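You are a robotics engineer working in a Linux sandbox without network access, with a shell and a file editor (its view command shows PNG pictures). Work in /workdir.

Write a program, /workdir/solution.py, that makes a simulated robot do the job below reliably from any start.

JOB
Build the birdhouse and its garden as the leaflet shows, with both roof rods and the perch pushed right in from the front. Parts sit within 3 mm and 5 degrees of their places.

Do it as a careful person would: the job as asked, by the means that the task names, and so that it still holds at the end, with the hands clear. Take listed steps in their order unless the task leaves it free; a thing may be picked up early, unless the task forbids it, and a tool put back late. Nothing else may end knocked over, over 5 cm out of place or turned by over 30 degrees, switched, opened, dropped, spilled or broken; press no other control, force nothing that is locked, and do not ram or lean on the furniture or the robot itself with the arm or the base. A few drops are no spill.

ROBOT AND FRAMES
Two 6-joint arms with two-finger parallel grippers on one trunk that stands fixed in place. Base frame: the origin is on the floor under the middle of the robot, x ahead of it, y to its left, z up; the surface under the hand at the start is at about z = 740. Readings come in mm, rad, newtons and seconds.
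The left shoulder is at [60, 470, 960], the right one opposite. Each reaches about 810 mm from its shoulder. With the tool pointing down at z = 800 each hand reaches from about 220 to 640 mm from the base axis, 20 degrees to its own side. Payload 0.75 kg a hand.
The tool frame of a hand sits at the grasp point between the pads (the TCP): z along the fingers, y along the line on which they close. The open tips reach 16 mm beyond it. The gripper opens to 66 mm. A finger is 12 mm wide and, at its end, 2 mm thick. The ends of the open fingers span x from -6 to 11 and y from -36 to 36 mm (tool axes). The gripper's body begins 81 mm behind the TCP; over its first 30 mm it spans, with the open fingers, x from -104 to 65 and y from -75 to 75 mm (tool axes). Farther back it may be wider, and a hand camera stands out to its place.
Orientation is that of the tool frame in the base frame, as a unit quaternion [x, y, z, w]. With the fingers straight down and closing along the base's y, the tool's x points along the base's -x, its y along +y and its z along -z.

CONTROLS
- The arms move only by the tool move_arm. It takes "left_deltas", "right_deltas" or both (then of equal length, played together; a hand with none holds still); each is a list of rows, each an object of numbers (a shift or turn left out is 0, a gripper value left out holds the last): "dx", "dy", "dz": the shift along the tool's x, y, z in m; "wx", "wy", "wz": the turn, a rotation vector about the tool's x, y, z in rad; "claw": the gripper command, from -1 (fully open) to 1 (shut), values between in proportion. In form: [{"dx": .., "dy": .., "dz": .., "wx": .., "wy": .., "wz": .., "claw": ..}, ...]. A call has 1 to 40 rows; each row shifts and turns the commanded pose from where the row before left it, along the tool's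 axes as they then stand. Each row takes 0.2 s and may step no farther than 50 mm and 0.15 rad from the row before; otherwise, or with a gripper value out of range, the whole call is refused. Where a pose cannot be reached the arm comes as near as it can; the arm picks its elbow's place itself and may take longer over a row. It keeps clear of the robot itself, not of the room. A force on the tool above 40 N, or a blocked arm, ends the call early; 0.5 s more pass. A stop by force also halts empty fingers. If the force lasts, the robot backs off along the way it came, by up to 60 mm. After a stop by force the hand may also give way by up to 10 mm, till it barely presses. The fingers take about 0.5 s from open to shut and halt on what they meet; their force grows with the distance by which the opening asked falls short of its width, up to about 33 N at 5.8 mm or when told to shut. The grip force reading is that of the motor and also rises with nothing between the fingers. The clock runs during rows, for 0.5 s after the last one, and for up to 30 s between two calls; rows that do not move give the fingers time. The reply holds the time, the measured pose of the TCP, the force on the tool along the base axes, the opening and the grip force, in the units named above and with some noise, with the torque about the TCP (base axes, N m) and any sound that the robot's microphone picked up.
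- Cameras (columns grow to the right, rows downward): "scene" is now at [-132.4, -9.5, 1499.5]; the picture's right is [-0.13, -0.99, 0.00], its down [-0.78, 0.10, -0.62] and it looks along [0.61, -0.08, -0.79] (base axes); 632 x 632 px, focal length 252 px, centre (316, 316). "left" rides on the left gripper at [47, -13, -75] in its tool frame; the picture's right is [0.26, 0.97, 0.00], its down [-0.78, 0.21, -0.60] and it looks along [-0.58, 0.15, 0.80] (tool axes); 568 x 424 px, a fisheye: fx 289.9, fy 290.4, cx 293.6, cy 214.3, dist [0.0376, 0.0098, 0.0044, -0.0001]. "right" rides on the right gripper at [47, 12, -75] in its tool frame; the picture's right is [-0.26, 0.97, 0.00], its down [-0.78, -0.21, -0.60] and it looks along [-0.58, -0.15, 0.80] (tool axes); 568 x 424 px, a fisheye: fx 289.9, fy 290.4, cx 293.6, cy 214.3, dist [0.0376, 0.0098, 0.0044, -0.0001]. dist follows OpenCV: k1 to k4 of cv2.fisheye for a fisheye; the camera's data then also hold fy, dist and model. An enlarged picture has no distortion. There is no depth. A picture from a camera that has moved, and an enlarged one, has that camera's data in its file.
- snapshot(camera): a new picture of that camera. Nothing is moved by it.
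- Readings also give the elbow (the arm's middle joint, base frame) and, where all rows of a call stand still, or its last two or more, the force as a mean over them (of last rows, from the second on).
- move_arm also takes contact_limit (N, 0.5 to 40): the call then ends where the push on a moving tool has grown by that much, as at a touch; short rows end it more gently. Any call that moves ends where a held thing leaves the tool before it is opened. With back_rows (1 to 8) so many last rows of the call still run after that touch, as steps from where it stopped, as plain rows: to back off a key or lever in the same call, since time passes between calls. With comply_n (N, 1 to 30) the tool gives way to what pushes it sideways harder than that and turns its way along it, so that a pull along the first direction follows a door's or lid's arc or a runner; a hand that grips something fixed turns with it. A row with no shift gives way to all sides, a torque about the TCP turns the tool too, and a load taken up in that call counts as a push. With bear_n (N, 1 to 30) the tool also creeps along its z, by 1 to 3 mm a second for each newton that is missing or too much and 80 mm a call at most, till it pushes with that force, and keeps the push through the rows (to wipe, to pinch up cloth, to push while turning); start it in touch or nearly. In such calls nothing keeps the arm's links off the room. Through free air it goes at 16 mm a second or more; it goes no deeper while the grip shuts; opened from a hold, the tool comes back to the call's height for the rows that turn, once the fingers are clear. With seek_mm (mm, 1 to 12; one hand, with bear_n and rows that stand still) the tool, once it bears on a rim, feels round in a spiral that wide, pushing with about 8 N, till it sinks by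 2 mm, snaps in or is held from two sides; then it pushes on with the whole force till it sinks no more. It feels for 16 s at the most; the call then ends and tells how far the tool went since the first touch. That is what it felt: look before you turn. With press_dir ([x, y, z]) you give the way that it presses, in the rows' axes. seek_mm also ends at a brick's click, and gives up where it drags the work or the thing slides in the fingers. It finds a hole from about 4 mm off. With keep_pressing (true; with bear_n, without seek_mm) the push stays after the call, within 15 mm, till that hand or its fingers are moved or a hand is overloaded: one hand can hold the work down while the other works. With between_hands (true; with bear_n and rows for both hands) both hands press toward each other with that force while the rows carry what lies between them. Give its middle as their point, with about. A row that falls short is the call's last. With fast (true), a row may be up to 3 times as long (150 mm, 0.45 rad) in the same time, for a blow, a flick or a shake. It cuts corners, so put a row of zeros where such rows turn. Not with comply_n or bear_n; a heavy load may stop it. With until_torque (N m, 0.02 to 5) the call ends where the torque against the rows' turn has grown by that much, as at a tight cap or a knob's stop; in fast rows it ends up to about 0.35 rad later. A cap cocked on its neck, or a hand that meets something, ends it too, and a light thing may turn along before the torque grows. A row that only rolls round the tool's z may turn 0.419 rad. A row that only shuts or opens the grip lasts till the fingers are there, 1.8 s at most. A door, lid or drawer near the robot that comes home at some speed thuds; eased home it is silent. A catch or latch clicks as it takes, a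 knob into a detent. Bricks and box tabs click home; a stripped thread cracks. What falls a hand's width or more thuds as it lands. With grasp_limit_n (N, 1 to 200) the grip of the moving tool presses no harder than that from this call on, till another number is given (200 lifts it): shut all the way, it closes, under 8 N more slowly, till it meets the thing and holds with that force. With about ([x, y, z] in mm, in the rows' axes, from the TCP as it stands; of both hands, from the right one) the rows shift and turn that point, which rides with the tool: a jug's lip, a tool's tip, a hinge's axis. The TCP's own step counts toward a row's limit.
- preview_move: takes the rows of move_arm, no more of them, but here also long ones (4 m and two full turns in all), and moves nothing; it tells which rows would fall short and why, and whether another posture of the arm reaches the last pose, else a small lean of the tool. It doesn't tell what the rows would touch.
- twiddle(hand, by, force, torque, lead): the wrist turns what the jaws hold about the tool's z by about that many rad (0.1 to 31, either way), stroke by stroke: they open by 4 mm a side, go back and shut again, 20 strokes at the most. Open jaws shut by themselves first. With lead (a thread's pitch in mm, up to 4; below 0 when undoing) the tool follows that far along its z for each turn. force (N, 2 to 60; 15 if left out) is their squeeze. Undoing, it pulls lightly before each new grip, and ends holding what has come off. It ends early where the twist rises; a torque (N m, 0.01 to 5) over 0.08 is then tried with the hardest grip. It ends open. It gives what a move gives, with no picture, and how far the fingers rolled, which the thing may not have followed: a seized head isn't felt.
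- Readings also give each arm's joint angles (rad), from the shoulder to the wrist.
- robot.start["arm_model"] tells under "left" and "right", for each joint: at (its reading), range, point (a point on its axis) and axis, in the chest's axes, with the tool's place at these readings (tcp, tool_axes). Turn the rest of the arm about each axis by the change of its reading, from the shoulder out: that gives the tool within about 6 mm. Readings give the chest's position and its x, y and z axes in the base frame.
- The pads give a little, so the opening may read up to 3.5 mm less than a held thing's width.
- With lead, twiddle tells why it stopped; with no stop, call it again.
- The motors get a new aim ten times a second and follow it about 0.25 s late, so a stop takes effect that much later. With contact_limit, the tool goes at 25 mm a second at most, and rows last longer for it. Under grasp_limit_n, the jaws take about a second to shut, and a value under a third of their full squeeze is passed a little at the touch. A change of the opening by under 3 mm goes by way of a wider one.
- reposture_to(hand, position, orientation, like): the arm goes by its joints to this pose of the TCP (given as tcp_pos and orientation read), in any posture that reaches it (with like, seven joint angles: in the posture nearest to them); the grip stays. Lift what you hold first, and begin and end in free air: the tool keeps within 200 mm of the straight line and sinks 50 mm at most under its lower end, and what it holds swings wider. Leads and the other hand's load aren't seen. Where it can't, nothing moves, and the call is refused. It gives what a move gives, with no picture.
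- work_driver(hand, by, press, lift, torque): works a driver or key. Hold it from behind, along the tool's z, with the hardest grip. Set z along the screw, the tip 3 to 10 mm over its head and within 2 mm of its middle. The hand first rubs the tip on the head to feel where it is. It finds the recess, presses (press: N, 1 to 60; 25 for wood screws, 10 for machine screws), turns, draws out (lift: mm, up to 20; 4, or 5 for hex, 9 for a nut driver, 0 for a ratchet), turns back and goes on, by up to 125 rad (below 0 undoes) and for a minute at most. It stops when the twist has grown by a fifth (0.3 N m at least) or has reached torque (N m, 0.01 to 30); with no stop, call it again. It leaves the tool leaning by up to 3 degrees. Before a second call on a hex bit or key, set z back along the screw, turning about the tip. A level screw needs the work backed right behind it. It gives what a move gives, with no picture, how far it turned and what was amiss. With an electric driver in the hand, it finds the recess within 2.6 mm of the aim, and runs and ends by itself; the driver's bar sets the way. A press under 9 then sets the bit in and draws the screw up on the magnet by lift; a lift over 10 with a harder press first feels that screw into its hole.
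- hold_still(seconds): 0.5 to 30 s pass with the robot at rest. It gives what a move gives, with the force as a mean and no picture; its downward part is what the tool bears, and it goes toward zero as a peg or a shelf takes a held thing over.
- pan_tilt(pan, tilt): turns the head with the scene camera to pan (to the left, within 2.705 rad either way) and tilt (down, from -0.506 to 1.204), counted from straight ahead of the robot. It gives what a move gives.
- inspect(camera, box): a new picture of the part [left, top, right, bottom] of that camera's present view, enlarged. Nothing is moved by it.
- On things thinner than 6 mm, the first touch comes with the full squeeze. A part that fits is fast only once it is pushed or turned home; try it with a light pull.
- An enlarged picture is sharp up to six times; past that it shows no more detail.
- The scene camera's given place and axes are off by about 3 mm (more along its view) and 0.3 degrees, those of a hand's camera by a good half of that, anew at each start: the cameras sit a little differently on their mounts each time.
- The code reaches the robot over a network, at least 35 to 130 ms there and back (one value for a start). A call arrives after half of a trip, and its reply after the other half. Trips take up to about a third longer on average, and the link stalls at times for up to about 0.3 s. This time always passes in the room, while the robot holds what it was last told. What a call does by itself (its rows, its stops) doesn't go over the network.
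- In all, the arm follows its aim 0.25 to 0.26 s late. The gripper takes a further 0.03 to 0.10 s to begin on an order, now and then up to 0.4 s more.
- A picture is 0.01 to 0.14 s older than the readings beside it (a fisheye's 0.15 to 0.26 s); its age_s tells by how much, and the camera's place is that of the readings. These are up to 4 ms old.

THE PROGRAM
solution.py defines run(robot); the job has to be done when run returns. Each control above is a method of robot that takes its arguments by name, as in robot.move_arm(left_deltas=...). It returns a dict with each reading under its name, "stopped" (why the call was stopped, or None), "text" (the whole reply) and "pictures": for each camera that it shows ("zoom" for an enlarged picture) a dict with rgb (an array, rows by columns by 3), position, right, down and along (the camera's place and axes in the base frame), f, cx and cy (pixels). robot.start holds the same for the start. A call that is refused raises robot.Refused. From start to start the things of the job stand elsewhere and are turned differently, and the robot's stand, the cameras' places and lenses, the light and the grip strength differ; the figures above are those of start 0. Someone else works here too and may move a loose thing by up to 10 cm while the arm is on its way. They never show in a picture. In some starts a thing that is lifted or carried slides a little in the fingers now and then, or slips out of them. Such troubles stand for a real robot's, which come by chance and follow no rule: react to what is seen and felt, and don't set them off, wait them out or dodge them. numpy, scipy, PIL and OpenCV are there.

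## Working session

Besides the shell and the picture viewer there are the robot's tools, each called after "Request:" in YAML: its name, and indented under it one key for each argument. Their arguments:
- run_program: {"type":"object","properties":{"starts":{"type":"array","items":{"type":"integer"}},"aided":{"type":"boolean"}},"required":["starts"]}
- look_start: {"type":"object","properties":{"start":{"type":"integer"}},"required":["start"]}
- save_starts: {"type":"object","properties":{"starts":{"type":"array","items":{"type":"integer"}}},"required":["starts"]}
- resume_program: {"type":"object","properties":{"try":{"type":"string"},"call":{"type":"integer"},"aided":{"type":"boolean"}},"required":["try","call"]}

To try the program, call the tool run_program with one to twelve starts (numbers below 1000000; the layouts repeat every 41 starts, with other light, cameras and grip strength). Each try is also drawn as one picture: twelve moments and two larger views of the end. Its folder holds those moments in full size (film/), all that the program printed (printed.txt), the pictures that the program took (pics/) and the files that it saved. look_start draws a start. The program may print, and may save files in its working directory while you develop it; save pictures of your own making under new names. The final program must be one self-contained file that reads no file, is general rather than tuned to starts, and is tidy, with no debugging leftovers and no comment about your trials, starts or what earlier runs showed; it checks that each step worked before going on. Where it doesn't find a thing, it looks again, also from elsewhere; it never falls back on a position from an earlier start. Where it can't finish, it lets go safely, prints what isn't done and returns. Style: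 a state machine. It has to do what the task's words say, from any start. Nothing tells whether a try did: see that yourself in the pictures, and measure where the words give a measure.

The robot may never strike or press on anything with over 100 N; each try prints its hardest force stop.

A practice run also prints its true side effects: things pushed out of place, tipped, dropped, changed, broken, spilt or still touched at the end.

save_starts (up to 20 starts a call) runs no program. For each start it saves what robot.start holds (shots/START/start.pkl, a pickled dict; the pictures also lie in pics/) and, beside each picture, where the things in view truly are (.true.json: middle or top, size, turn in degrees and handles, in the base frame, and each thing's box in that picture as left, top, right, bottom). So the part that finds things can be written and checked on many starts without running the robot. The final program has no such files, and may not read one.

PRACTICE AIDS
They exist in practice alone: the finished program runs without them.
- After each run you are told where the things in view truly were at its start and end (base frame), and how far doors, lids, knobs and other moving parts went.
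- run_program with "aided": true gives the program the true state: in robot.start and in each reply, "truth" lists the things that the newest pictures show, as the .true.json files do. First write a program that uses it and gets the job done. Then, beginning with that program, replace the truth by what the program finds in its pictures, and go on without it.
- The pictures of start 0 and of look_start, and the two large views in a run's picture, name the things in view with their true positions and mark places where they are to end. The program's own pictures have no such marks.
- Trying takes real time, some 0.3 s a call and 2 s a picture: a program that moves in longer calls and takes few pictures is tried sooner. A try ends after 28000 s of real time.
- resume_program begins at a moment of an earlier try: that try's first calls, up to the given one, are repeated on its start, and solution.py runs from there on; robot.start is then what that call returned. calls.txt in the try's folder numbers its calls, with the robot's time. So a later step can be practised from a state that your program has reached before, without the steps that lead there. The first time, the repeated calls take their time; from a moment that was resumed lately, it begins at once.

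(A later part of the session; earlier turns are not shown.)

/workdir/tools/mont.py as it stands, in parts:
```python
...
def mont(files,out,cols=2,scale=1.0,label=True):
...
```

```bash
cd /workdir && ls -la . src tools exp runs && cat src/a_geometry.py src/b_shapes.py
```

```text
.:
total 48
drwxr-xr-x 10 agent agent 4096 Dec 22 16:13 .
drwxr-xr-x 22 root  root  4096 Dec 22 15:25 ..
drwxr-xr-x  2 agent agent 4096 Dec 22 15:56 exp
drwxr-xr-x  2 agent agent 4096 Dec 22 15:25 pics
drwxr-xr-x 15 agent agent 4096 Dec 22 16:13 runs
drwxr-xr-x 22 agent agent 4096 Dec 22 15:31 shots
-rw-r--r--  1 agent agent 1779 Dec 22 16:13 solution.py
drwxr-xr-x  2 agent agent 4096 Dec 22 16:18 src
drwxr-xr-x  3 agent agent 4096 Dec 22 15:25 start0
drwxr-xr-x  3 agent agent 4096 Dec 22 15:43 tools
drwxr-xr-x  2 agent agent 4096 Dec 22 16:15 v

exp:
total 48
drwxr-xr-x  2 agent agent  4096 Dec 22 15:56 .
drwxr-xr-x 10 agent agent  4096 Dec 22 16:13 ..
-rw-r--r--  1 agent agent 18556 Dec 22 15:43 cal1.pkl
-rw-r--r--  1 agent agent  2596 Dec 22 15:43 cal1.py
-rw-r--r--  1 agent agent   932 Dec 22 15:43 cal2.py
-rw-r--r--  1 agent agent   606 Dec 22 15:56 dith.py
-rw-r--r--  1 agent agent  3873 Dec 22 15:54 outline.py
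-rw-r--r--  1 agent agent  1074 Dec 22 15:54 outline2.py

runs:
total 60
drwxr-xr-x 15 agent agent 4096 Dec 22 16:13 .
drwxr-xr-x 10 agent agent 4096 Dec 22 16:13 ..
drwxr-xr-x  4 agent agent 4096 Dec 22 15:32 002_start0
drwxr-xr-x  4 agent agent 4096 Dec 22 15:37 003_start0
drwxr-xr-x  4 agent agent 4096 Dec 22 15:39 004_start0
drwxr-xr-x  4 agent agent 4096 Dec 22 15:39 004_start6
drwxr-xr-x  4 agent agent 4096 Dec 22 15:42 005_start13
drwxr-xr-x  4 agent agent 4096 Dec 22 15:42 005_start6
drwxr-xr-x  4 agent agent 4096 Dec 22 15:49 006_start6
drwxr-xr-x  4 agent agent 4096 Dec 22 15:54 007_start6
drwxr-xr-x  4 agent agent 4096 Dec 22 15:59 008_start14
drwxr-xr-x  4 agent agent 4096 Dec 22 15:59 008_start5
drwxr-xr-x  4 agent agent 4096 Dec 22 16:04 009_start5
drwxr-xr-x  4 agent agent 4096 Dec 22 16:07 010_start6
drwxr-xr-x  4 agent agent 4096 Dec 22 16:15 011_start6

src:
total 32
drwxr-xr-x  2 agent agent  4096 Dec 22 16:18 .
drwxr-xr-x 10 agent agent  4096 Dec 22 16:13 ..
-rw-r--r--  1 agent agent  4171 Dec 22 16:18 a_geometry.py
-rw-r--r--  1 agent agent 14948 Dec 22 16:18 b_shapes.py

tools:
total 28
drwxr-xr-x  3 agent agent 4096 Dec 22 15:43 .
drwxr-xr-x 10 agent agent 4096 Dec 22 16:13 ..
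drwxr-xr-x  2 agent agent 4096 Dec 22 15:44 __pycache__
-rw-r--r--  1 agent agent 1505 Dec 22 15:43 cam.py
-rw-r--r--  1 agent agent 3453 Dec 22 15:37 kin.py
-rw-r--r--  1 agent agent  797 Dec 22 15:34 mont.py
-rw-r--r--  1 agent agent 1512 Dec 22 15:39 plot.py
"""Builds the birdhouse kit and its garden with two soft arms.

Every thing on the table has a model whose edges are fitted to the scene and
hand pictures. The same fits calibrate the arms while they work. A state
machine takes each part through finding, picking, inserting and checking.
Lengths are in mm, angles in rad, and poses are 4 x 4 matrices.
"""
import itertools

import cv2
import numpy as np
from scipy import ndimage
from scipy.spatial.transform import Rotation

DEG = np.pi / 180
X, Y, Z = np.eye(3)
TABLE_Z = 740.0


# ---------------------------------------------------------------- geometry

def pose(position=(0, 0, 0), rotation=np.eye(3)):
    position, rotation = np.asarray(position, float), np.asarray(rotation, float)
    result = np.zeros(np.broadcast_shapes(position.shape[:-1], rotation.shape[:-2]) + (4, 4))
    result[..., :3, :3] = rotation
    result[..., :3, 3] = position
    result[..., 3, 3] = 1
    return result


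def shift(x=0.0, y=0.0, z=0.0):
    return pose(np.stack(np.broadcast_arrays(x, y, z), -1))


def spin(vector):
    """Rotation matrices of rotation vectors."""
    vector = np.array(vector, float)
    return Rotation.from_rotvec(vector.reshape(-1, 3)).as_matrix().reshape(vector.shape + (3,))


def turn(axis, angle):
    return pose(rotation=spin(np.multiply.outer(angle, axis)))


def inverse(frame):
    back = np.swapaxes(frame[..., :3, :3], -1, -2)
    return pose(-(back @ frame[..., :3, 3:])[..., 0], back)


def nudge(step):
    """The pose of a six-vector: a shift, then a rotation vector."""
    step = np.asarray(step, float)
    return pose(step[..., :3], spin(step[..., 3:]))


def step_of(frame):
    """The six-vector of a pose."""
    vector = Rotation.from_matrix(frame[..., :3, :3].reshape(-1, 3, 3)).as_rotvec()
    return np.concatenate([frame[..., :3, 3], vector.reshape(frame.shape[:-2] + (3,))], -1)


def carry(frame, points):
    """Points (n x 3) moved by one pose or by a stack of poses."""
    return np.asarray(points, float) @ np.swapaxes(frame[..., :3, :3], -1, -2) + frame[..., None, :3, 3]


def place_of(frame, point):
    return frame[..., :3, :3] @ np.asarray(point, float) + frame[..., :3, 3]


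def norm(vector):
    return np.linalg.norm(vector, axis=-1)


def unit(vector):
    vector = np.asarray(vector, float)
    return vector / (norm(vector)[..., None] + 1e-12)


def axes(z, x):
    """The rotation with this z axis and with its x axis nearest to x."""
    z = unit(z)
    y = unit(np.cross(z, x))
    return np.stack(np.broadcast_arrays(np.cross(y, z), y, z), -1)


def about(point, frame):
    """The motion `frame` carried out about a point."""
    return pose(point) @ frame @ pose(-np.asarray(point, float))


def adjoint(frame):
    """Turns a small step in the frame's axes into one in its parent's axes."""
    rotation = frame[:3, :3]
    result = np.zeros((6, 6))
    result[:3, :3] = result[3:, 3:] = rotation
    result[:3, 3:] = np.cross(frame[:3, 3], rotation.T).T
    return result


def doubt(millimetres, degrees, pivot=(0, 0, 0)):
    """The covariance of a pose that may shift, and turn about a pivot, by so much."""
    root = adjoint(pose(pivot)) * np.r_[np.ones(3) * millimetres, np.ones(3) * degrees * DEG]
    return root @ root.T


def flat_doubt(millimetres, degrees):
    return doubt((millimetres, millimetres, 0), (0, 0, degrees))


def root_of(covariance):
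    """A thin matrix whose product with its transpose is the pose covariance."""
    scale = np.array([1, 1, 1, 100, 100, 100.0])
    values, vectors = np.linalg.eigh(covariance * np.outer(scale, scale))
    keep = values > 1e-6
    return vectors[:, keep] * np.sqrt(values[keep]) / scale[:, None]


def between(start, end, millimetres, radians):
    """Poses on the straight way from start (left out) to end, in steps no longer than given."""
    step = step_of(inverse(start) @ end)
    count = int(max(norm(step[:3]) / millimetres, norm(step[3:]) / radians)) + 1
    return start @ nudge(np.outer(np.arange(1, count + 1) / count, step))


def heading(frame):
    return np.arctan2(frame[..., 1, 0], frame[..., 0, 0])


def wrap(angle):
    return (angle + np.pi) % (2 * np.pi) - np.pi
# ---------------------------------------------------------------- shapes

(NOTHING, ROBOT, CLOTH, LAWN, BURNT, BIRCH, OAK, TEAL, RED, WHITE,
 YELLOW, BLUE, PINK, LEAF, PRINT) = range(15)
UPRIGHT = pose(rotation=np.c_[X, Z, -Y])


def rectangle(x, y, width, height):
    return np.array([(-1, -1), (1, -1), (1, 1), (-1, 1)]) * (width / 2, height / 2) + (x, y)


def circle(x, y, radius, corners=16):
    angles = np.arange(corners) * 2 * np.pi / corners
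    return np.c_[np.cos(angles), np.sin(angles)] * radius / np.cos(np.pi / corners) ** 0.6 + (x, y)


def diamond(x, y, width, height):
    return np.array([(1, 0), (0, 1), (-1, 0), (0, -1)]) * (width / 2, height / 2) + (x, y)


def mirrored(half):
    """A whole outline from its right half, given from the bottom up."""
    half = np.array(half, float)
    return np.vstack([half, half[::-1] * (-1, 1)])


class Solid:
    """An anticlockwise outline with holes, drawn out along its frame's z, maybe to another outline."""

    FINE = 5

    def __init__(self, outline, low, high, face, rim=None, holes=(), frame=np.eye(4), top=None):
        outline = np.array(outline, float)
        top = outline if top is None else np.array(top, float)
        holes = [np.array(hole, float)[::-1] for hole in holes]
        self.loops = [[outline] + holes, [top] + holes]
        self.levels = (low, high)
        self.face, self.rim, self.frame = face, face if rim is None else rim, frame

    def rings(self):
        """Each loop's lower and upper corners in the shape's frame."""
        for pair in zip(*self.loops):
            yield [carry(self.frame, np.c_[loop, np.full(len(loop), z)]) for loop, z in zip(pair, self.levels)]

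    def distance(self, points):
        """Signed distance, with the wider of the two outlines for both."""
        local = carry(inverse(self.frame), points)
        loops = max(self.loops, key=lambda loops: np.ptp(loops[0], axis=0).prod())
        low, high = loops[0].min(0) - 2, loops[0].max(0) + 2
        fine = self.FINE if np.max(high - low) < 150 else 2
        inside = np.zeros(((high - low) * fine + 2).astype(int)[::-1], np.uint8)
        cv2.fillPoly(inside, [np.round((loop - low) * fine).astype(np.int32) for loop in loops], 1)
        field = (cv2.distanceTransform(1 - inside, cv2.DIST_L2, 5) - cv2.distanceTransform(inside, cv2.DIST_L2, 5))
        near = np.clip(local[:, :2], low, high)
        cell = np.round((near - low) * fine).astype(int)
        across = field[cell[:, 1], cell[:, 0]] / fine + norm(local[:, :2] - near)
        along = np.maximum(self.levels[0] - local[:, 2], local[:, 2] - self.levels[1])
        return np.where((across > 0) & (along > 0), np.hypot(across, along), np.maximum(across, along))


def block(x, y, z, colour, **more):
    """A box from three (low, high) ranges."""
    return Solid(rectangle(np.mean(x), np.mean(y), np.ptp(x), np.ptp(y)), *z, colour, **more)


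def turned(profile, frame=np.eye(4)):
    """Solids of revolution from rows of (low z, its radius, high z, its radius, colour)."""
    return [Solid(circle(0, 0, r0), z0, z1, colour, frame=frame, top=circle(0, 0, r1))
            for z0, r0, z1, r1, colour in profile]


def board(outline, colour, holes=()):
    """An upright 6 mm board with burnt edges."""
    return Solid(outline, -3, 3, colour, BURNT, holes, UPRIGHT)


def tab(x, width):
    return [Solid(rectangle(x, 0, width, 6), -7, 0, BIRCH),
            Solid(rectangle(x, 0, width - 2, 4), -8.5, -7, BIRCH, top=rectangle(x, 0, width, 6))]


def within(loops, points):
    """Which points of the plane lie inside the outline and outside its holes."""
    a = np.vstack(loops)
    b = np.vstack([np.roll(loop, -1, 0) for loop in loops])
    x, y = points[:, :1], points[:, 1:2]
    slope = (b[:, 0] - a[:, 0]) / (b[:, 1] - a[:, 1] + 1e-12)
    return (((a[:, 1] > y) != (b[:, 1] > y)) & (x < a[:, 0] + (y - a[:, 1]) * slope)).sum(1) % 2 == 1


class Shape:
    """A rigid set of solids with what seeing and planning need of it."""

    def __init__(self, solids, spacing=2.5):
        self.solids = solids
        quads, colours, edges = [], [], []
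        for solid in solids:
            up = solid.frame[:3, 2]
            for low, high in solid.rings():
                low_next, high_next = np.roll(low, -1, 0), np.roll(high, -1, 0)
                out = unit(np.cross(high_next - low, high - low_next))
                quads += list(np.stack([low, low_next, high_next, high], 1))
                colours += [solid.rim] * len(low)
                for i in range(len(low)):
                    edges += [(low[i], low_next[i], out[i], -up, solid.rim != solid.face),
                              (high[i], high_next[i], out[i], up, solid.rim != solid.face),
                              (low[i], high[i], out[i], out[i - 1], False)]
        self.quads, self.quad_colours = np.array(quads), np.array(colours)
        self.quad_normals = unit(np.cross(self.quads[:, 2] - self.quads[:, 0], self.quads[:, 3] - self.quads[:, 1]))
        self.low, self.high = self.quads.min((0, 1)), self.quads.max((0, 1))
        self.middle, self.radius = (self.low + self.high) / 2, norm(self.high - self.low) / 2
        self.corners = np.array(list(itertools.product(*zip(self.low, self.high))))
        start, end, first, second, contrast = (np.array(column) for column in zip(*edges))
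        counts = np.maximum(np.round(norm(end - start) / spacing), 1).astype(int)
        which = np.repeat(np.arange(len(counts)), counts)
        share = np.concatenate([(np.arange(count) + 0.5) / count for count in counts])
        self.edge_points = start[which] + share[:, None] * (end - start)[which]
        self.edge_steps = ((end - start) / counts[:, None])[which]
        self.edge_normals = np.stack([first, second], 1)[which]
        self.edge_contrast = contrast[which]
        self.field = self.patches = None

    def outline_points(self, spacing):
        """Points on the edges, about so far apart."""
        cells = np.floor(self.edge_points / spacing + 0.001)
        order = np.argsort(-norm((self.edge_points - self.middle) / (self.high - self.low)))
        return self.edge_points[order[np.unique(cells[order], axis=0, return_index=True)[1]]]

    def skin(self):
        """Evenly spread points of the surface: places, normals, colours and the area of each."""
        if self.patches is None:
            extent = self.high - self.low
            pitch = np.sqrt((extent * np.roll(extent, 1)).sum() / 260)
            found = []
            for axis, sign in itertools.product(range(3), (-1, 1)):
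                area = np.prod(extent) / extent[axis]
                count = int(area / pitch ** 2) + 1
                share = np.insert(np.c_[(np.arange(count) + 0.5) / count, (np.arange(count) * 0.618034 + 0.3) % 1],
                                  axis, 0.5, axis=1)
                eye = self.middle + sign * 20000 * np.eye(3)[axis]
                rays = unit(self.low + share * extent - eye)
                depth, colour = self.cast(eye, rays)
                hit = np.isfinite(depth)
                found.append((eye + rays[hit] * depth[hit, None], -rays[hit], colour[hit],
                              np.full(hit.sum(), area / count)))
            self.patches = [np.concatenate(column) for column in zip(*found)]
        return self.patches

    def cast(self, eye, rays):
        """Distance and colour of the first surface along each ray from one eye."""
        depth, colour = np.full(len(rays), np.inf), np.full(len(rays), NOTHING)
        first, second = (self.low - eye) / (rays + 1e-12), (self.high - eye) / (rays + 1e-12)
        near = np.nonzero(np.maximum(np.minimum(first, second).max(1), 0) <= np.maximum(first, second).min(1))[0]
        if not len(near):
            return depth, colour
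        rays = rays[near]
        facing = ((self.quads[:, 0] - eye) * self.quad_normals).sum(1) < 0
        quads, normals = self.quads[facing] - eye, self.quad_normals[facing]
        sides = np.cross(quads, np.roll(quads, -1, 1))
        quad, ray = np.nonzero((sides.reshape(-1, 3) @ rays.T <= 0).reshape(len(quads), 4, len(rays)).all(1))
        hits = [(ray, (quads[quad, 0] * normals[quad]).sum(1) / ((rays[ray] * normals[quad]).sum(1) - 1e-12),
                 self.quad_colours[facing][quad])]
        for solid in self.solids:
            start = (eye - solid.frame[:3, 3]) @ solid.frame[:3, :3]
            if not solid.levels[0] <= start[2] <= solid.levels[1]:
                side = int(start[2] > solid.levels[1])
                ways = rays @ solid.frame[:3, :3]
                reach = (solid.levels[side] - start[2]) / (ways[:, 2] + 1e-12)
                spots = start[:2] + ways[:, :2] * reach[:, None]
                outline = solid.loops[side][0]
                ray = np.nonzero((reach > 0) & (spots > outline.min(0)).all(1) & (spots < outline.max(0)).all(1))[0]
                if len(ray):
                    ray = ray[within(solid.loops[side], spots[ray])]
                    hits.append((ray, reach[ray], np.full(len(ray), solid.face)))
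        ray, reach, paint = (np.concatenate(column) for column in zip(*hits))
        order = np.argsort(-reach)
        order = order[reach[order] > 0]
        depth[near[ray[order]]], colour[near[ray[order]]] = reach[order], paint[order]
        return depth, colour

    def distance(self, points):
        """Signed distance of points; only roughly where it is over 12 mm."""
        if self.field is None:
            pitch = max(1.0, self.radius / 60)
            grid = np.meshgrid(*[np.arange(a - 14, b + 14 + pitch, pitch) for a, b in zip(self.low, self.high)],
                               indexing="ij")
            nodes = np.stack(grid, -1).reshape(-1, 3)
            values = np.min([solid.distance(nodes) for solid in self.solids], 0)
            self.field = (pitch, values.reshape(grid[0].shape).astype(np.float32))
        pitch, values = self.field
        result = norm(np.maximum(np.abs(points - self.middle) - (self.high - self.low) / 2, 0))
        near = result < 12
        result[near] = ndimage.map_coordinates(values, ((points[near] - self.low + 14) / pitch).T, order=1)
        return result


class Body:
    """A rigid thing: its pose within its parent and the covariance of that pose."""

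    def __init__(self, name, shape=None, parent=None, local=None):
        self.name, self.shape, self.parent, self.local = name, shape, parent, local
        self.covariance = np.zeros((6, 6))
        self.seen = self.match = 0.0

    @property
    def pose(self):
        return self.local if self.parent is None else self.parent.pose @ self.local

    @property
    def known(self):
        return all(link.local is not None for link in self.chain())

    @property
    def middle(self):
        return place_of(self.pose, self.shape.middle)

    def chain(self):
        return [self] + ([] if self.parent is None else self.parent.chain())

    def attach(self, parent):
        self.local, self.parent = (self.pose if parent is None else inverse(parent.pose) @ self.pose), parent


# ---------------------------------------------------------------- the kit

PITCH = 40 * DEG
APEX = 92 + 55 * np.tan(PITCH)
FRONT_Y, BACK_Y, HOUSE_Y = -17.0, 77.0, 30.0
FLOOR_THICKNESS = 18.0
EYE_HEIGHT = 9.7


def slope(side):
    """The frame at the foot of a gable's lug: z out of the roof, y to the back."""
    return shift(z=APEX) @ turn(Y, side * PITCH) @ shift(x=side * 47)


def gable_shape(entrance):
    holes = [circle(0, 80, 16, 28), circle(0, 44, 4.15)] if entrance else []
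    solids = [board(mirrored([(55, 0), (55, 92), (4.2, 134.6), (3.3, 120)]), BIRCH, holes)]
    for side in (-1, 1):
        solids += tab(28 * side, 22)
        solids.append(Solid(rectangle(0, 8, 20, 16), -3, 3, BIRCH, holes=[circle(0, EYE_HEIGHT, 3.55)],
                            frame=slope(side) @ UPRIGHT))
        solids.append(Solid(circle(0, EYE_HEIGHT, 4, 6), -2.98, 2.98, BURNT, holes=[circle(0, EYE_HEIGHT, 3.5)],
                            frame=slope(side) @ UPRIGHT))
        solids.append(Solid(rectangle(0, 0, 20, 6), 16, 20, BIRCH, frame=slope(side), top=rectangle(0, 0, 14, 3)))
    if entrance:
        solids.append(Solid(mirrored([(14, 32), (24, 60), (24, 94), (12, 106)]), 3, 9, YELLOW, BURNT, holes, UPRIGHT))
    return Shape(solids)


def fence_shape():
    half = [(30, 0), (30, 30), (24, 38), (18, 30), (18, 26), (14, 26), (14, 30), (8, 38), (2, 30), (2, 26)]
    return Shape([board(mirrored(half), WHITE, [rectangle(x, 14, 4, 12) for x in (-16, 0, 16)])] + tab(0, 30), 2)


def floor_shape():
    holes = []
    for side in (-1, 1):
        holes += [rectangle(28 * side, FRONT_Y, 22.3, 6.3), rectangle(28 * side, BACK_Y, 22.3, 6.3),
                  rectangle(52 * side, HOUSE_Y, 6.3, 44.3), rectangle(48 * side, -93, 30.3, 6.3),
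                  circle(60 * side, -58, 4.15)]
    return Shape([Solid(rectangle(0, 0, 170, 210), -9, 0, LAWN, BURNT, holes),
                  Solid(rectangle(0, 0, 170, 210), -FLOOR_THICKNESS, -9, BURNT)], 3.5)


def rest_shape():
    solids = [block((-65, 65), (-60, 60), (0, 10), OAK)]
    for x, y, gap in [(x, y, 3.5) for x in (-45, 0) for y in (-45, 45)] + [(45, -16, 7), (45, 8, 7)]:
        fork = mirrored([(gap + 8, 10), (gap + 8, 28), (gap, 28), (gap, 25.5 - gap)])
        solids.append(Solid(fork, -4, 4, OAK, frame=shift(x, y) @ UPRIGHT))
    return Shape(solids, 4)


def holder_shape(depth, width, height):
    return Shape([block((-depth / 2, depth / 2), (-width / 2, width / 2), (0, height), OAK)], 5)


def tulip_shape(colour):
    return Shape(turned([(-8, 3, -6.7, 4, BIRCH), (-6.7, 4, 0, 4, BIRCH), (0, 7.8, 6.3, 4, LEAF), (6.3, 4, 24, 4, LEAF),
                         (24, 6, 31, 11, colour), (31, 11, 43, 11, colour), (43, 11, 46, 8, colour)]), 1.5)


LYING = turn(X, -np.pi / 2)
SHAPES = {
    "floor": floor_shape(),
    "plain gable": gable_shape(False),
    "entrance gable": gable_shape(True),
    "wall": Shape([board(rectangle(0, 45.5, 87, 91), TEAL, [diamond(0, 60, 22, 28)])] + tab(0, 44)),
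    "ridge": Shape([board(mirrored([(42.8, 0), (43.7, 12.3), (50.3, 12.3), (51.2, 0), (65, 0), (65, 42), (55, 52)]),
                          WHITE, [diamond(x, 42, 10.5, 12) for x in (-26, 0, 26)])]),
    "roof": Shape([board(rectangle(0, 0, 130, 84), RED, [rectangle(x, 0, 6.6, 20.8) for x in (-47, 47)])]),
    "rod": Shape(turned([(-18, 7, 0, 7, YELLOW), (0, 3, 128, 3, OAK), (128, 3, 130, 1.8, OAK)], LYING), 2),
    "perch": Shape(turned([(-40, 6.5, 0, 6.5, BLUE), (0, 4, 14.5, 4, OAK), (14.5, 4, 16, 3, OAK)], LYING), 1.5),
    "fence": fence_shape(),
    "pink tulip": tulip_shape(PINK),
    "yellow tulip": tulip_shape(YELLOW),
    "wall holder": holder_shape(150, 210, 15),
    "roof holder": holder_shape(160, 160, 19),
    "garden holder": holder_shape(60, 200, 15),
    "rod rest": rest_shape(),
    "leaflet": Shape([block((0, 4), (-210, 210), (0, 297), PRINT, frame=turn(Y, 26 * DEG))], 10),
}
```

```bash
cd /workdir && cat tools/kin.py tools/cam.py tools/mont.py tools/plot.py solution.py
```

```text
import numpy as np
from scipy.spatial.transform import Rotation as Rot
def pose(R=None,p=(0,0,0)):
    T=np.eye(4)
    if R is not None: T[:3,:3]=R
    T[:3,3]=p
    return T
def inv(T): return pose(T[:3,:3].T,-T[:3,:3].T@T[:3,3])
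def rv(v): return Rot.from_rotvec(v).as_matrix()
def vr(R): return Rot.from_matrix(R).as_rotvec()
def rx(a): c,s=np.cos(a),np.sin(a); return np.array([[1,0,0],[0,c,-s],[0,s,c]])
def ry(a): c,s=np.cos(a),np.sin(a); return np.array([[c,0,s],[0,1,0],[-s,0,c]])
def rz(a): c,s=np.cos(a),np.sin(a); return np.array([[c,-s,0],[s,c,0],[0,0,1]])
class Kin:
    def __init__(s,m,chest):
        k=[0,1,3,4,5,6]
        s.at=np.array(m['at'])[k]; s.rng=np.array(m['range'])[k]
        s.pt=np.array(m['point'])[k]+chest; s.ax=np.array(m['axis'])[k]; s.ax/=np.linalg.norm(s.ax,axis=1)[:,None]
        s.T0=pose(Rot.from_matrix(np.array(m['tool_axes']).T).as_matrix(),np.array(m['tcp'])+chest)
    def fkj(s,q):
        M=np.eye(4);P=[];A=[]
        for i in range(6):
            P.append(M[:3,:3]@s.pt[i]+M[:3,3]);A.append(M[:3,:3]@s.ax[i])
            R=rv(s.ax[i]*(q[i]-s.at[i])); M=M@pose(R,s.pt[i]-R@s.pt[i])
        T=M@s.T0;P=np.array(P);A=np.array(A)
        return T,np.vstack([np.cross(A,T[:3,3]-P).T,A.T])
    def fk(s,q): return s.fkj(q)[0]
    def ik(s,T,q):
        q=np.array(q,float)
        for it in range(100):
            F,J=s.fkj(q); e=np.r_[T[:3,3]-F[:3,3],200*vr(T[:3,:3]@F[:3,:3].T)]; J[3:]*=200
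            if np.linalg.norm(e)<1e-4: return q
            d=np.linalg.solve(J.T@J+4*np.eye(6),J.T@e); q=q+d*min(1,0.3/np.abs(d).max())
        return None
def tool(p,z,x):
    z=np.array(z,float);z/=np.linalg.norm(z);x=np.array(x,float);x-=z*(x@z);x/=np.linalg.norm(x)
    return pose(np.c_[x,np.cross(z,x),z],p)
class Arm:
    def __init__(s,robot,side):
        s.r=robot;s.side=side;s.k=Kin(robot.start['arm_model'][side],np.array([0,0,960.]))
        s.read(robot.start); s.cmd=s.T.copy(); s.qc=s.k.ik(s.cmd,s.q); s.log=[]
    def read(s,r):
        s.last=r
        s.T=pose(Rot.from_quat(r[s.side+'_orientation']).as_matrix(),r[s.side+'_tcp_pos'])
        s.qr=np.array(r[s.side+'_joint angles'])[[0,1,3,4,5,6]]
        s.q=s.k.ik(s.T,s.qr)
        if s.q is None: s.q=s.qr
    def send(s,Ts,claw=None,tag='',**kw):
        for i in range(0,len(Ts),40):
            rows=[]
            for T in Ts[i:i+40]:
                D=inv(s.cmd)@T; s.cmd=T
                row=dict(zip(['dx','dy','dz','wx','wy','wz'],map(float,np.r_[D[:3,3]/1000,vr(D[:3,:3])])))
                if claw is not None: row['claw']=claw
                rows.append(row)
            r=s.r.move_arm(**{s.side+'_deltas':rows},**kw); s.read(r)
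        s.qc=s.k.ik(s.cmd,s.q); s.note(tag)
        return r
    def note(s,tag):
        s.log.append(dict(tag=tag,cmd=s.cmd.copy(),T=s.T.copy(),q=s.q,qc=s.qc,r={a:b for a,b in s.last.items() if a!='pictures'}))
    def line(s,T,step=30,**kw):
        a=s.cmd;w=vr(T[:3,:3]@a[:3,:3].T);d=T[:3,3]-a[:3,3]
        n=int(max(np.linalg.norm(d)/step,np.linalg.norm(w)/0.14))+1
        return s.send([pose(rv(w*t)@a[:3,:3],a[:3,3]+d*t) for t in np.arange(1,n+1)/n],**kw)
    def repost(s,T,like=None):
        kw={} if like is None else dict(like=[float(v) for v in np.insert(like,2,0)])
        r=s.r.reposture_to(hand=s.side,position=T[:3,3].tolist(),orientation=Rot.from_matrix(T[:3,:3]).as_quat().tolist(),**kw)
        s.read(r); s.cmd=T.copy(); s.qc=s.k.ik(T,s.q); s.note('repost'); return r
import numpy as np, cv2
from kin import *
def camT(c): return pose(Rot.from_matrix(np.c_[c['right'],c['down'],c['along']]).as_matrix(),c['position'])
def proj(c,P,T=None):
    T=camT(c) if T is None else T
    v=(np.asarray(P,float)-T[:3,3])@T[:3,:3]; x,y,z=v[...,0],v[...,1],v[...,2]
    if 'dist' in c:
        r=np.hypot(x,y)+1e-9;t=np.arctan2(r,z);k=c['dist'];td=t*(1+k[0]*t**2+k[1]*t**4+k[2]*t**6+k[3]*t**8)
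        return np.stack([c['cx']+c['f']*td*x/r,c['cy']+c['fy']*td*y/r],-1)-0.5
    return np.stack([c['cx']+c['f']*x/z,c['cy']+c['f']*y/z],-1)-0.5
def rectify(c,F,xr,yr,res,T=None):
    x,y=np.meshgrid(np.arange(xr[0],xr[1],1/res),np.arange(yr[1],yr[0],-1/res))
    P=np.stack([x,y,0*x],-1)@F[:3,:3].T+F[:3,3]; u=proj(c,P,T).astype(np.float32)
    return cv2.remap(c['rgb'],u[...,0],u[...,1],cv2.INTER_CUBIC)
def gridon(im,xr,yr,res,step=10):
    im=im.copy();o=im.copy()
    for x in range(int(np.ceil(xr[0]/step))*step,int(xr[1])+1,step):
        u=int(round((x-xr[0])*res));cv2.line(o,(u,0),(u,im.shape[0]),(0,0,255))
    for y in range(int(np.ceil(yr[0]/step))*step,int(yr[1])+1,step):
        v=int(round((yr[1]-y)*res));cv2.line(o,(0,v),(im.shape[1],v),(0,0,255))
    im=cv2.addWeighted(im,0.7,o,0.3,0)
    for x in range(int(np.ceil(xr[0]/step))*step,int(xr[1])+1,step): cv2.putText(im,str(x),(int((x-xr[0])*res)-8,10),0,0.35,(0,0,160))
    for y in range(int(np.ceil(yr[0]/step))*step,int(yr[1])+1,step): cv2.putText(im,str(y),(0,int((yr[1]-y)*res)+4),0,0.35,(0,0,160))
    return im
import sys
from PIL import Image, ImageDraw
def mont(files,out,cols=2,scale=1.0,label=True):
    ims=[Image.open(f).convert('RGB') if isinstance(f,str) else Image.fromarray(f) for f in files]
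    ims=[i.resize((int(i.width*scale),int(i.height*scale)),Image.LANCZOS) for i in ims]
    w=max(i.width for i in ims);h=max(i.height for i in ims)
    rows=(len(ims)+cols-1)//cols
    M=Image.new('RGB',(w*cols,h*rows))
    d=ImageDraw.Draw(M)
    for k,i in enumerate(ims):
        M.paste(i,((k%cols)*w,(k//cols)*h))
        if label and isinstance(files[k],str): d.text(((k%cols)*w+3,(k//cols)*h+3),'/'.join(files[k].split('/')[-3::2]),fill=(255,255,0),stroke_width=1,stroke_fill=(0,0,0))
    M.save(out)
if __name__=='__main__':
    mont(sys.argv[4:],sys.argv[1],int(sys.argv[2]),float(sys.argv[3]))
import numpy as np, cv2
COL=[(200,0,0),(0,140,0),(0,0,220),(0,150,200),(180,0,180),(120,120,0),(0,0,0),(128,128,128)]
def panel(series,title='',w=400,h=220,line=True):
    im=np.full((h,w,3),255,np.uint8)
    S=[(np.arange(len(s)),np.asarray(s,float)) if np.ndim(s)==1 else (np.asarray(s[0],float),np.asarray(s[1],float)) for s in series]
    X=np.concatenate([s[0] for s in S]);Y=np.concatenate([s[1] for s in S])
    x0,x1,y0,y1=np.nanmin(X),np.nanmax(X)+1e-9,np.nanmin(Y),np.nanmax(Y)+1e-9
    fx=lambda x:45+(x-x0)/(x1-x0)*(w-55); fy=lambda y:h-18-(y-y0)/(y1-y0)*(h-36)
    def ticks(a,b):
        st=10**np.floor(np.log10((b-a)/3)); st*=[m for m in(1,2,5,10) if (b-a)/(st*m)<8][0]
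        return np.arange(np.ceil(a/st),b/st)*st
    for t in ticks(y0,y1):
        cv2.line(im,(45,int(fy(t))),(w,int(fy(t))),(220,220,220));cv2.putText(im,'%g'%t,(2,int(fy(t))+4),0,0.35,(0,0,0))
    for t in ticks(x0,x1):
        cv2.line(im,(int(fx(t)),15),(int(fx(t)),h-15),(220,220,220));cv2.putText(im,'%g'%t,(int(fx(t))-8,h-4),0,0.35,(0,0,0))
    for k,(x,y) in enumerate(S):
        ok=np.isfinite(y);P=np.c_[fx(x[ok]),fy(y[ok])].astype(np.int32)
        if line: cv2.polylines(im,[P],False,COL[k%8])
        for p in P: cv2.circle(im,tuple(map(int,p)),1 if line else 2,COL[k%8],-1)
    cv2.putText(im,title,(50,11),0,0.42,(0,0,0))
    return im
def grid(ps,out,cols=3):
    while len(ps)%cols: ps.append(np.full_like(ps[0],255))
    cv2.imwrite(out,np.vstack([np.hstack(ps[i:i+cols]) for i in range(0,len(ps),cols)]))
import sys; sys.path.insert(0,'/workdir/tools')
from cam import *
import pickle
def run(robot):
    A=Arm(robot,'right'); L=Arm(robot,'left'); out=[]
    L.repost(tool([250,450,1050],[0,0,-1],[-1,0,0]),L.q); A.repost(tool([250,-450,1050],[0,0,-1],[-1,0,0]),A.q)
    S=robot.start['pictures']['scene']
    def shot(cam,tag,box=None):
        r=robot.snapshot(camera=cam) if box is None else robot.inspect(camera=cam,box=[float(b) for b in box])
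        p=list(r['pictures'].values())[0]
        out.append(dict(tag=tag,cam=cam,pic=p,box=box,left=(L.T,L.q),right=(A.T,A.q),truth=r.get('truth'))); return p
    def sz(P,size,tag):
        u=proj(S,P);h=S['f']*size/2/((np.array(P)-S['position'])@S['along']); shot('scene',tag,[*(u-h),*(u+h)])
    sz([480,40,760],1150,'all');sz([344,-191,755],190,'rest');sz([527,-186,780],240,'roof');sz([499,333,800],290,'wall');sz([292,209,755],240,'garden');sz([731,-48,873],520,'leaf');sz([457,7,750],290,'floor')
    for p,z,x in(((350,-190,830),(0,0,-1),(-1,0,0)),((350,-300,815),(0,1,-0.7),(0,0,1)),((370,-190,830),(0,0,-1),(0,1,0))):
        A.repost(tool(p,z,x),A.q); c=shot('right','h'); u=np.clip(proj(c,[350,-191,765]),[150,150],[418,274]); shot('right','hz',[*(u-150),*(u+150)])
    shot('scene','arm',[250,150,632,532])
    pickle.dump(out,open('shots.pkl','wb'))
    T=tool([400,-100,920],[0.2,0.3,-1],[-1,0,0])
    r=A.repost(T,A.q)
    w=np.array([3,14,-9,6,6,4])*1e-3
    for k,d in dict(same=np.zeros(6),x=[.2,0,0,0,0,0],z=[0,0,.2,0,0,0],wx=[0,0,0,.0015,0,0],wz=[0,0,0,0,0,.0015]).items():
        for i in range(16 if k!='same' else 6):
            e=np.array(d)*i; q=A.k.ik(pose(rv(e[3:])@T[:3,:3],T[:3,3]+e[:3]),A.q)
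            A.send([A.k.fk(q+a*w) for a in (3,3,0,0)],tag=k)
        pickle.dump(A.log,open('log.pkl','wb'))
```

View /workdir/start0/pics/000_scene.png

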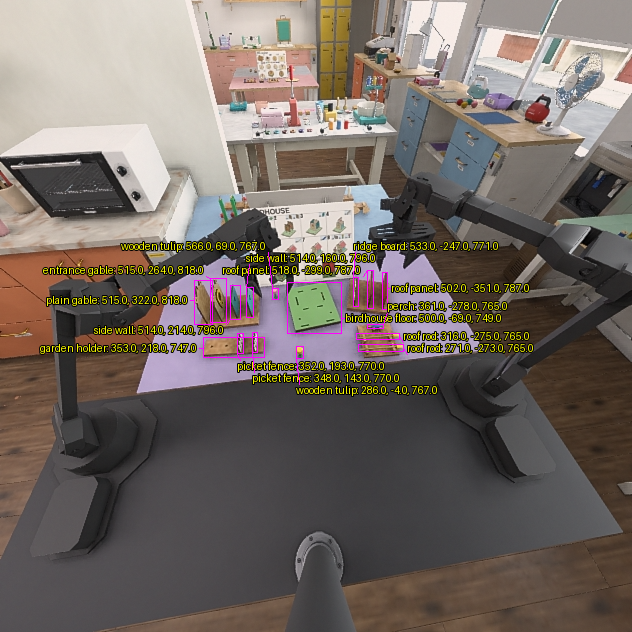

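```bash
cd /workdir && python3 -c "
import sys; sys.path.insert(0,'tools')
import pickle
from mont import mont
s=pickle.load(open('runs/011_start6/shots.pkl','rb'))
mont([s[i]['pic']['rgb'] for i in (0,1,2,3,4,5)],'v/a.png',3,0.85)
"; cat shots/6/pics/000_scene.true.json | head -c 3000
```

```text
{"time_s": 0.0, "things": [{"name": "birdhouse floor", "centre": [457.0, 7.0, 749.0], "size": [170.0, 210.0, 18.0], "yaw": -91.0, "tilt": 0, "foot_top_z": [740.0, 758.0], "box": [301, 346, 356, 403]}, {"name": "plain gable", "centre": [501.0, 414.0, 818.0], "size": [110.0, 6.0, 143.0], "yaw": -1.0, "tilt": 0, "foot_top_z": [746.0, 890.0], "box": [201, 319, 220, 366]}, {"name": "entrance gable", "centre": [500.0, 357.0, 818.0], "size": [110.0, 12.0, 143.0], "yaw": -1.0, "tilt": 0, "foot_top_z": [746.0, 890.0], "box": [217, 320, 237, 368]}, {"name": "side wall", "centre": [498.0, 306.0, 796.0], "size": [87.0, 6.0, 100.0], "yaw": -1.0, "tilt": 0, "foot_top_z": [746.0, 846.0], "box": [237, 329, 250, 366]}, {"name": "roof panel", "centre": [528.0, -186.0, 787.0], "size": [84.0, 130.0, 6.0], "yaw": 178.0, "tilt": 90, "foot_top_z": [745.0, 829.0], "box": [383, 339, 393, 373]}, {"name": "side wall", "centre": [497.0, 252.0, 796.0], "size": [87.0, 6.0, 100.0], "yaw": -1.0, "tilt": 0, "foot_top_z": [746.0, 846.0], "box": [253, 339, 265, 367]}, {"name": "roof panel", "centre": [531.0, -240.0, 787.0], "size": [84.0, 130.0, 6.0], "yaw": 178.0, "tilt": 90, "foot_top_z": [745.0, 829.0], "box": [401, 354, 411, 373]}, {"name": "ridge board", "centre": [525.0, -133.0, 771.0], "size": [130.0, 6.0, 52.0], "yaw": 3.0, "tilt": 0, "foot_top_z": [745.0, 797.0], "box": [368, 338, 375, 373]}, {"name": "picket fence", "centre": [294.0, 184.0, 770.0], "size": [60.0, 6.0, 47.0], "yaw": 5.0, "tilt": 0, "foot_top_z":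 [746.0, 793.0], "box": [265, 397, 270, 421]}, {"name": "wooden tulip", "centre": [485.0, 151.0, 767.0], "size": [22.0, 22.0, 54.0], "yaw": -179.0, "tilt": 0, "foot_top_z": [740.0, 794.0], "box": [285, 353, 292, 365]}, {"name": "picket fence", "centre": [299.0, 135.0, 770.0], "size": [60.0, 6.0, 47.0], "yaw": 5.0, "tilt": 0, "foot_top_z": [746.0, 793.0], "box": [282, 397, 287, 421]}, {"name": "wooden tulip", "centre": [324.0, 384.0, 767.0], "size": [22.0, 22.0, 54.0], "yaw": 61.0, "tilt": 0, "foot_top_z": [740.0, 794.0], "box": [199, 389, 209, 402]}, {"name": "roof rod", "centre": [344.0, -187.0, 765.0], "size": [14.0, 148.0, 14.0], "yaw": 9.0, "tilt": 11, "foot_top_z": [757.0, 773.0], "box": [369, 400, 419, 406]}, {"name": "roof rod", "centre": [299.0, -194.0, 765.0], "size": [14.0, 148.0, 14.0], "yaw": 9.0, "tilt": 11, "foot_top_z": [757.0, 773.0], "box": [373, 413, 424, 421]}, {"name": "perch", "centre": [388.0, -181.0, 765.0], "size": [13.0, 56.0, 13.0], "yaw": 9.0, "tilt": 5, "foot_top_z": [758.0, 772.0], "box": [381, 388, 399, 393]}, {"name": "garden holder", "centre": [292.0, 209.0, 747.0], "size": [200.0, 60.0, 15.0], "yaw": -85.0, "tilt": 0, "foot_top_z": [740.0, 755.0], "box": [224, 402, 294, 424]}]}
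```

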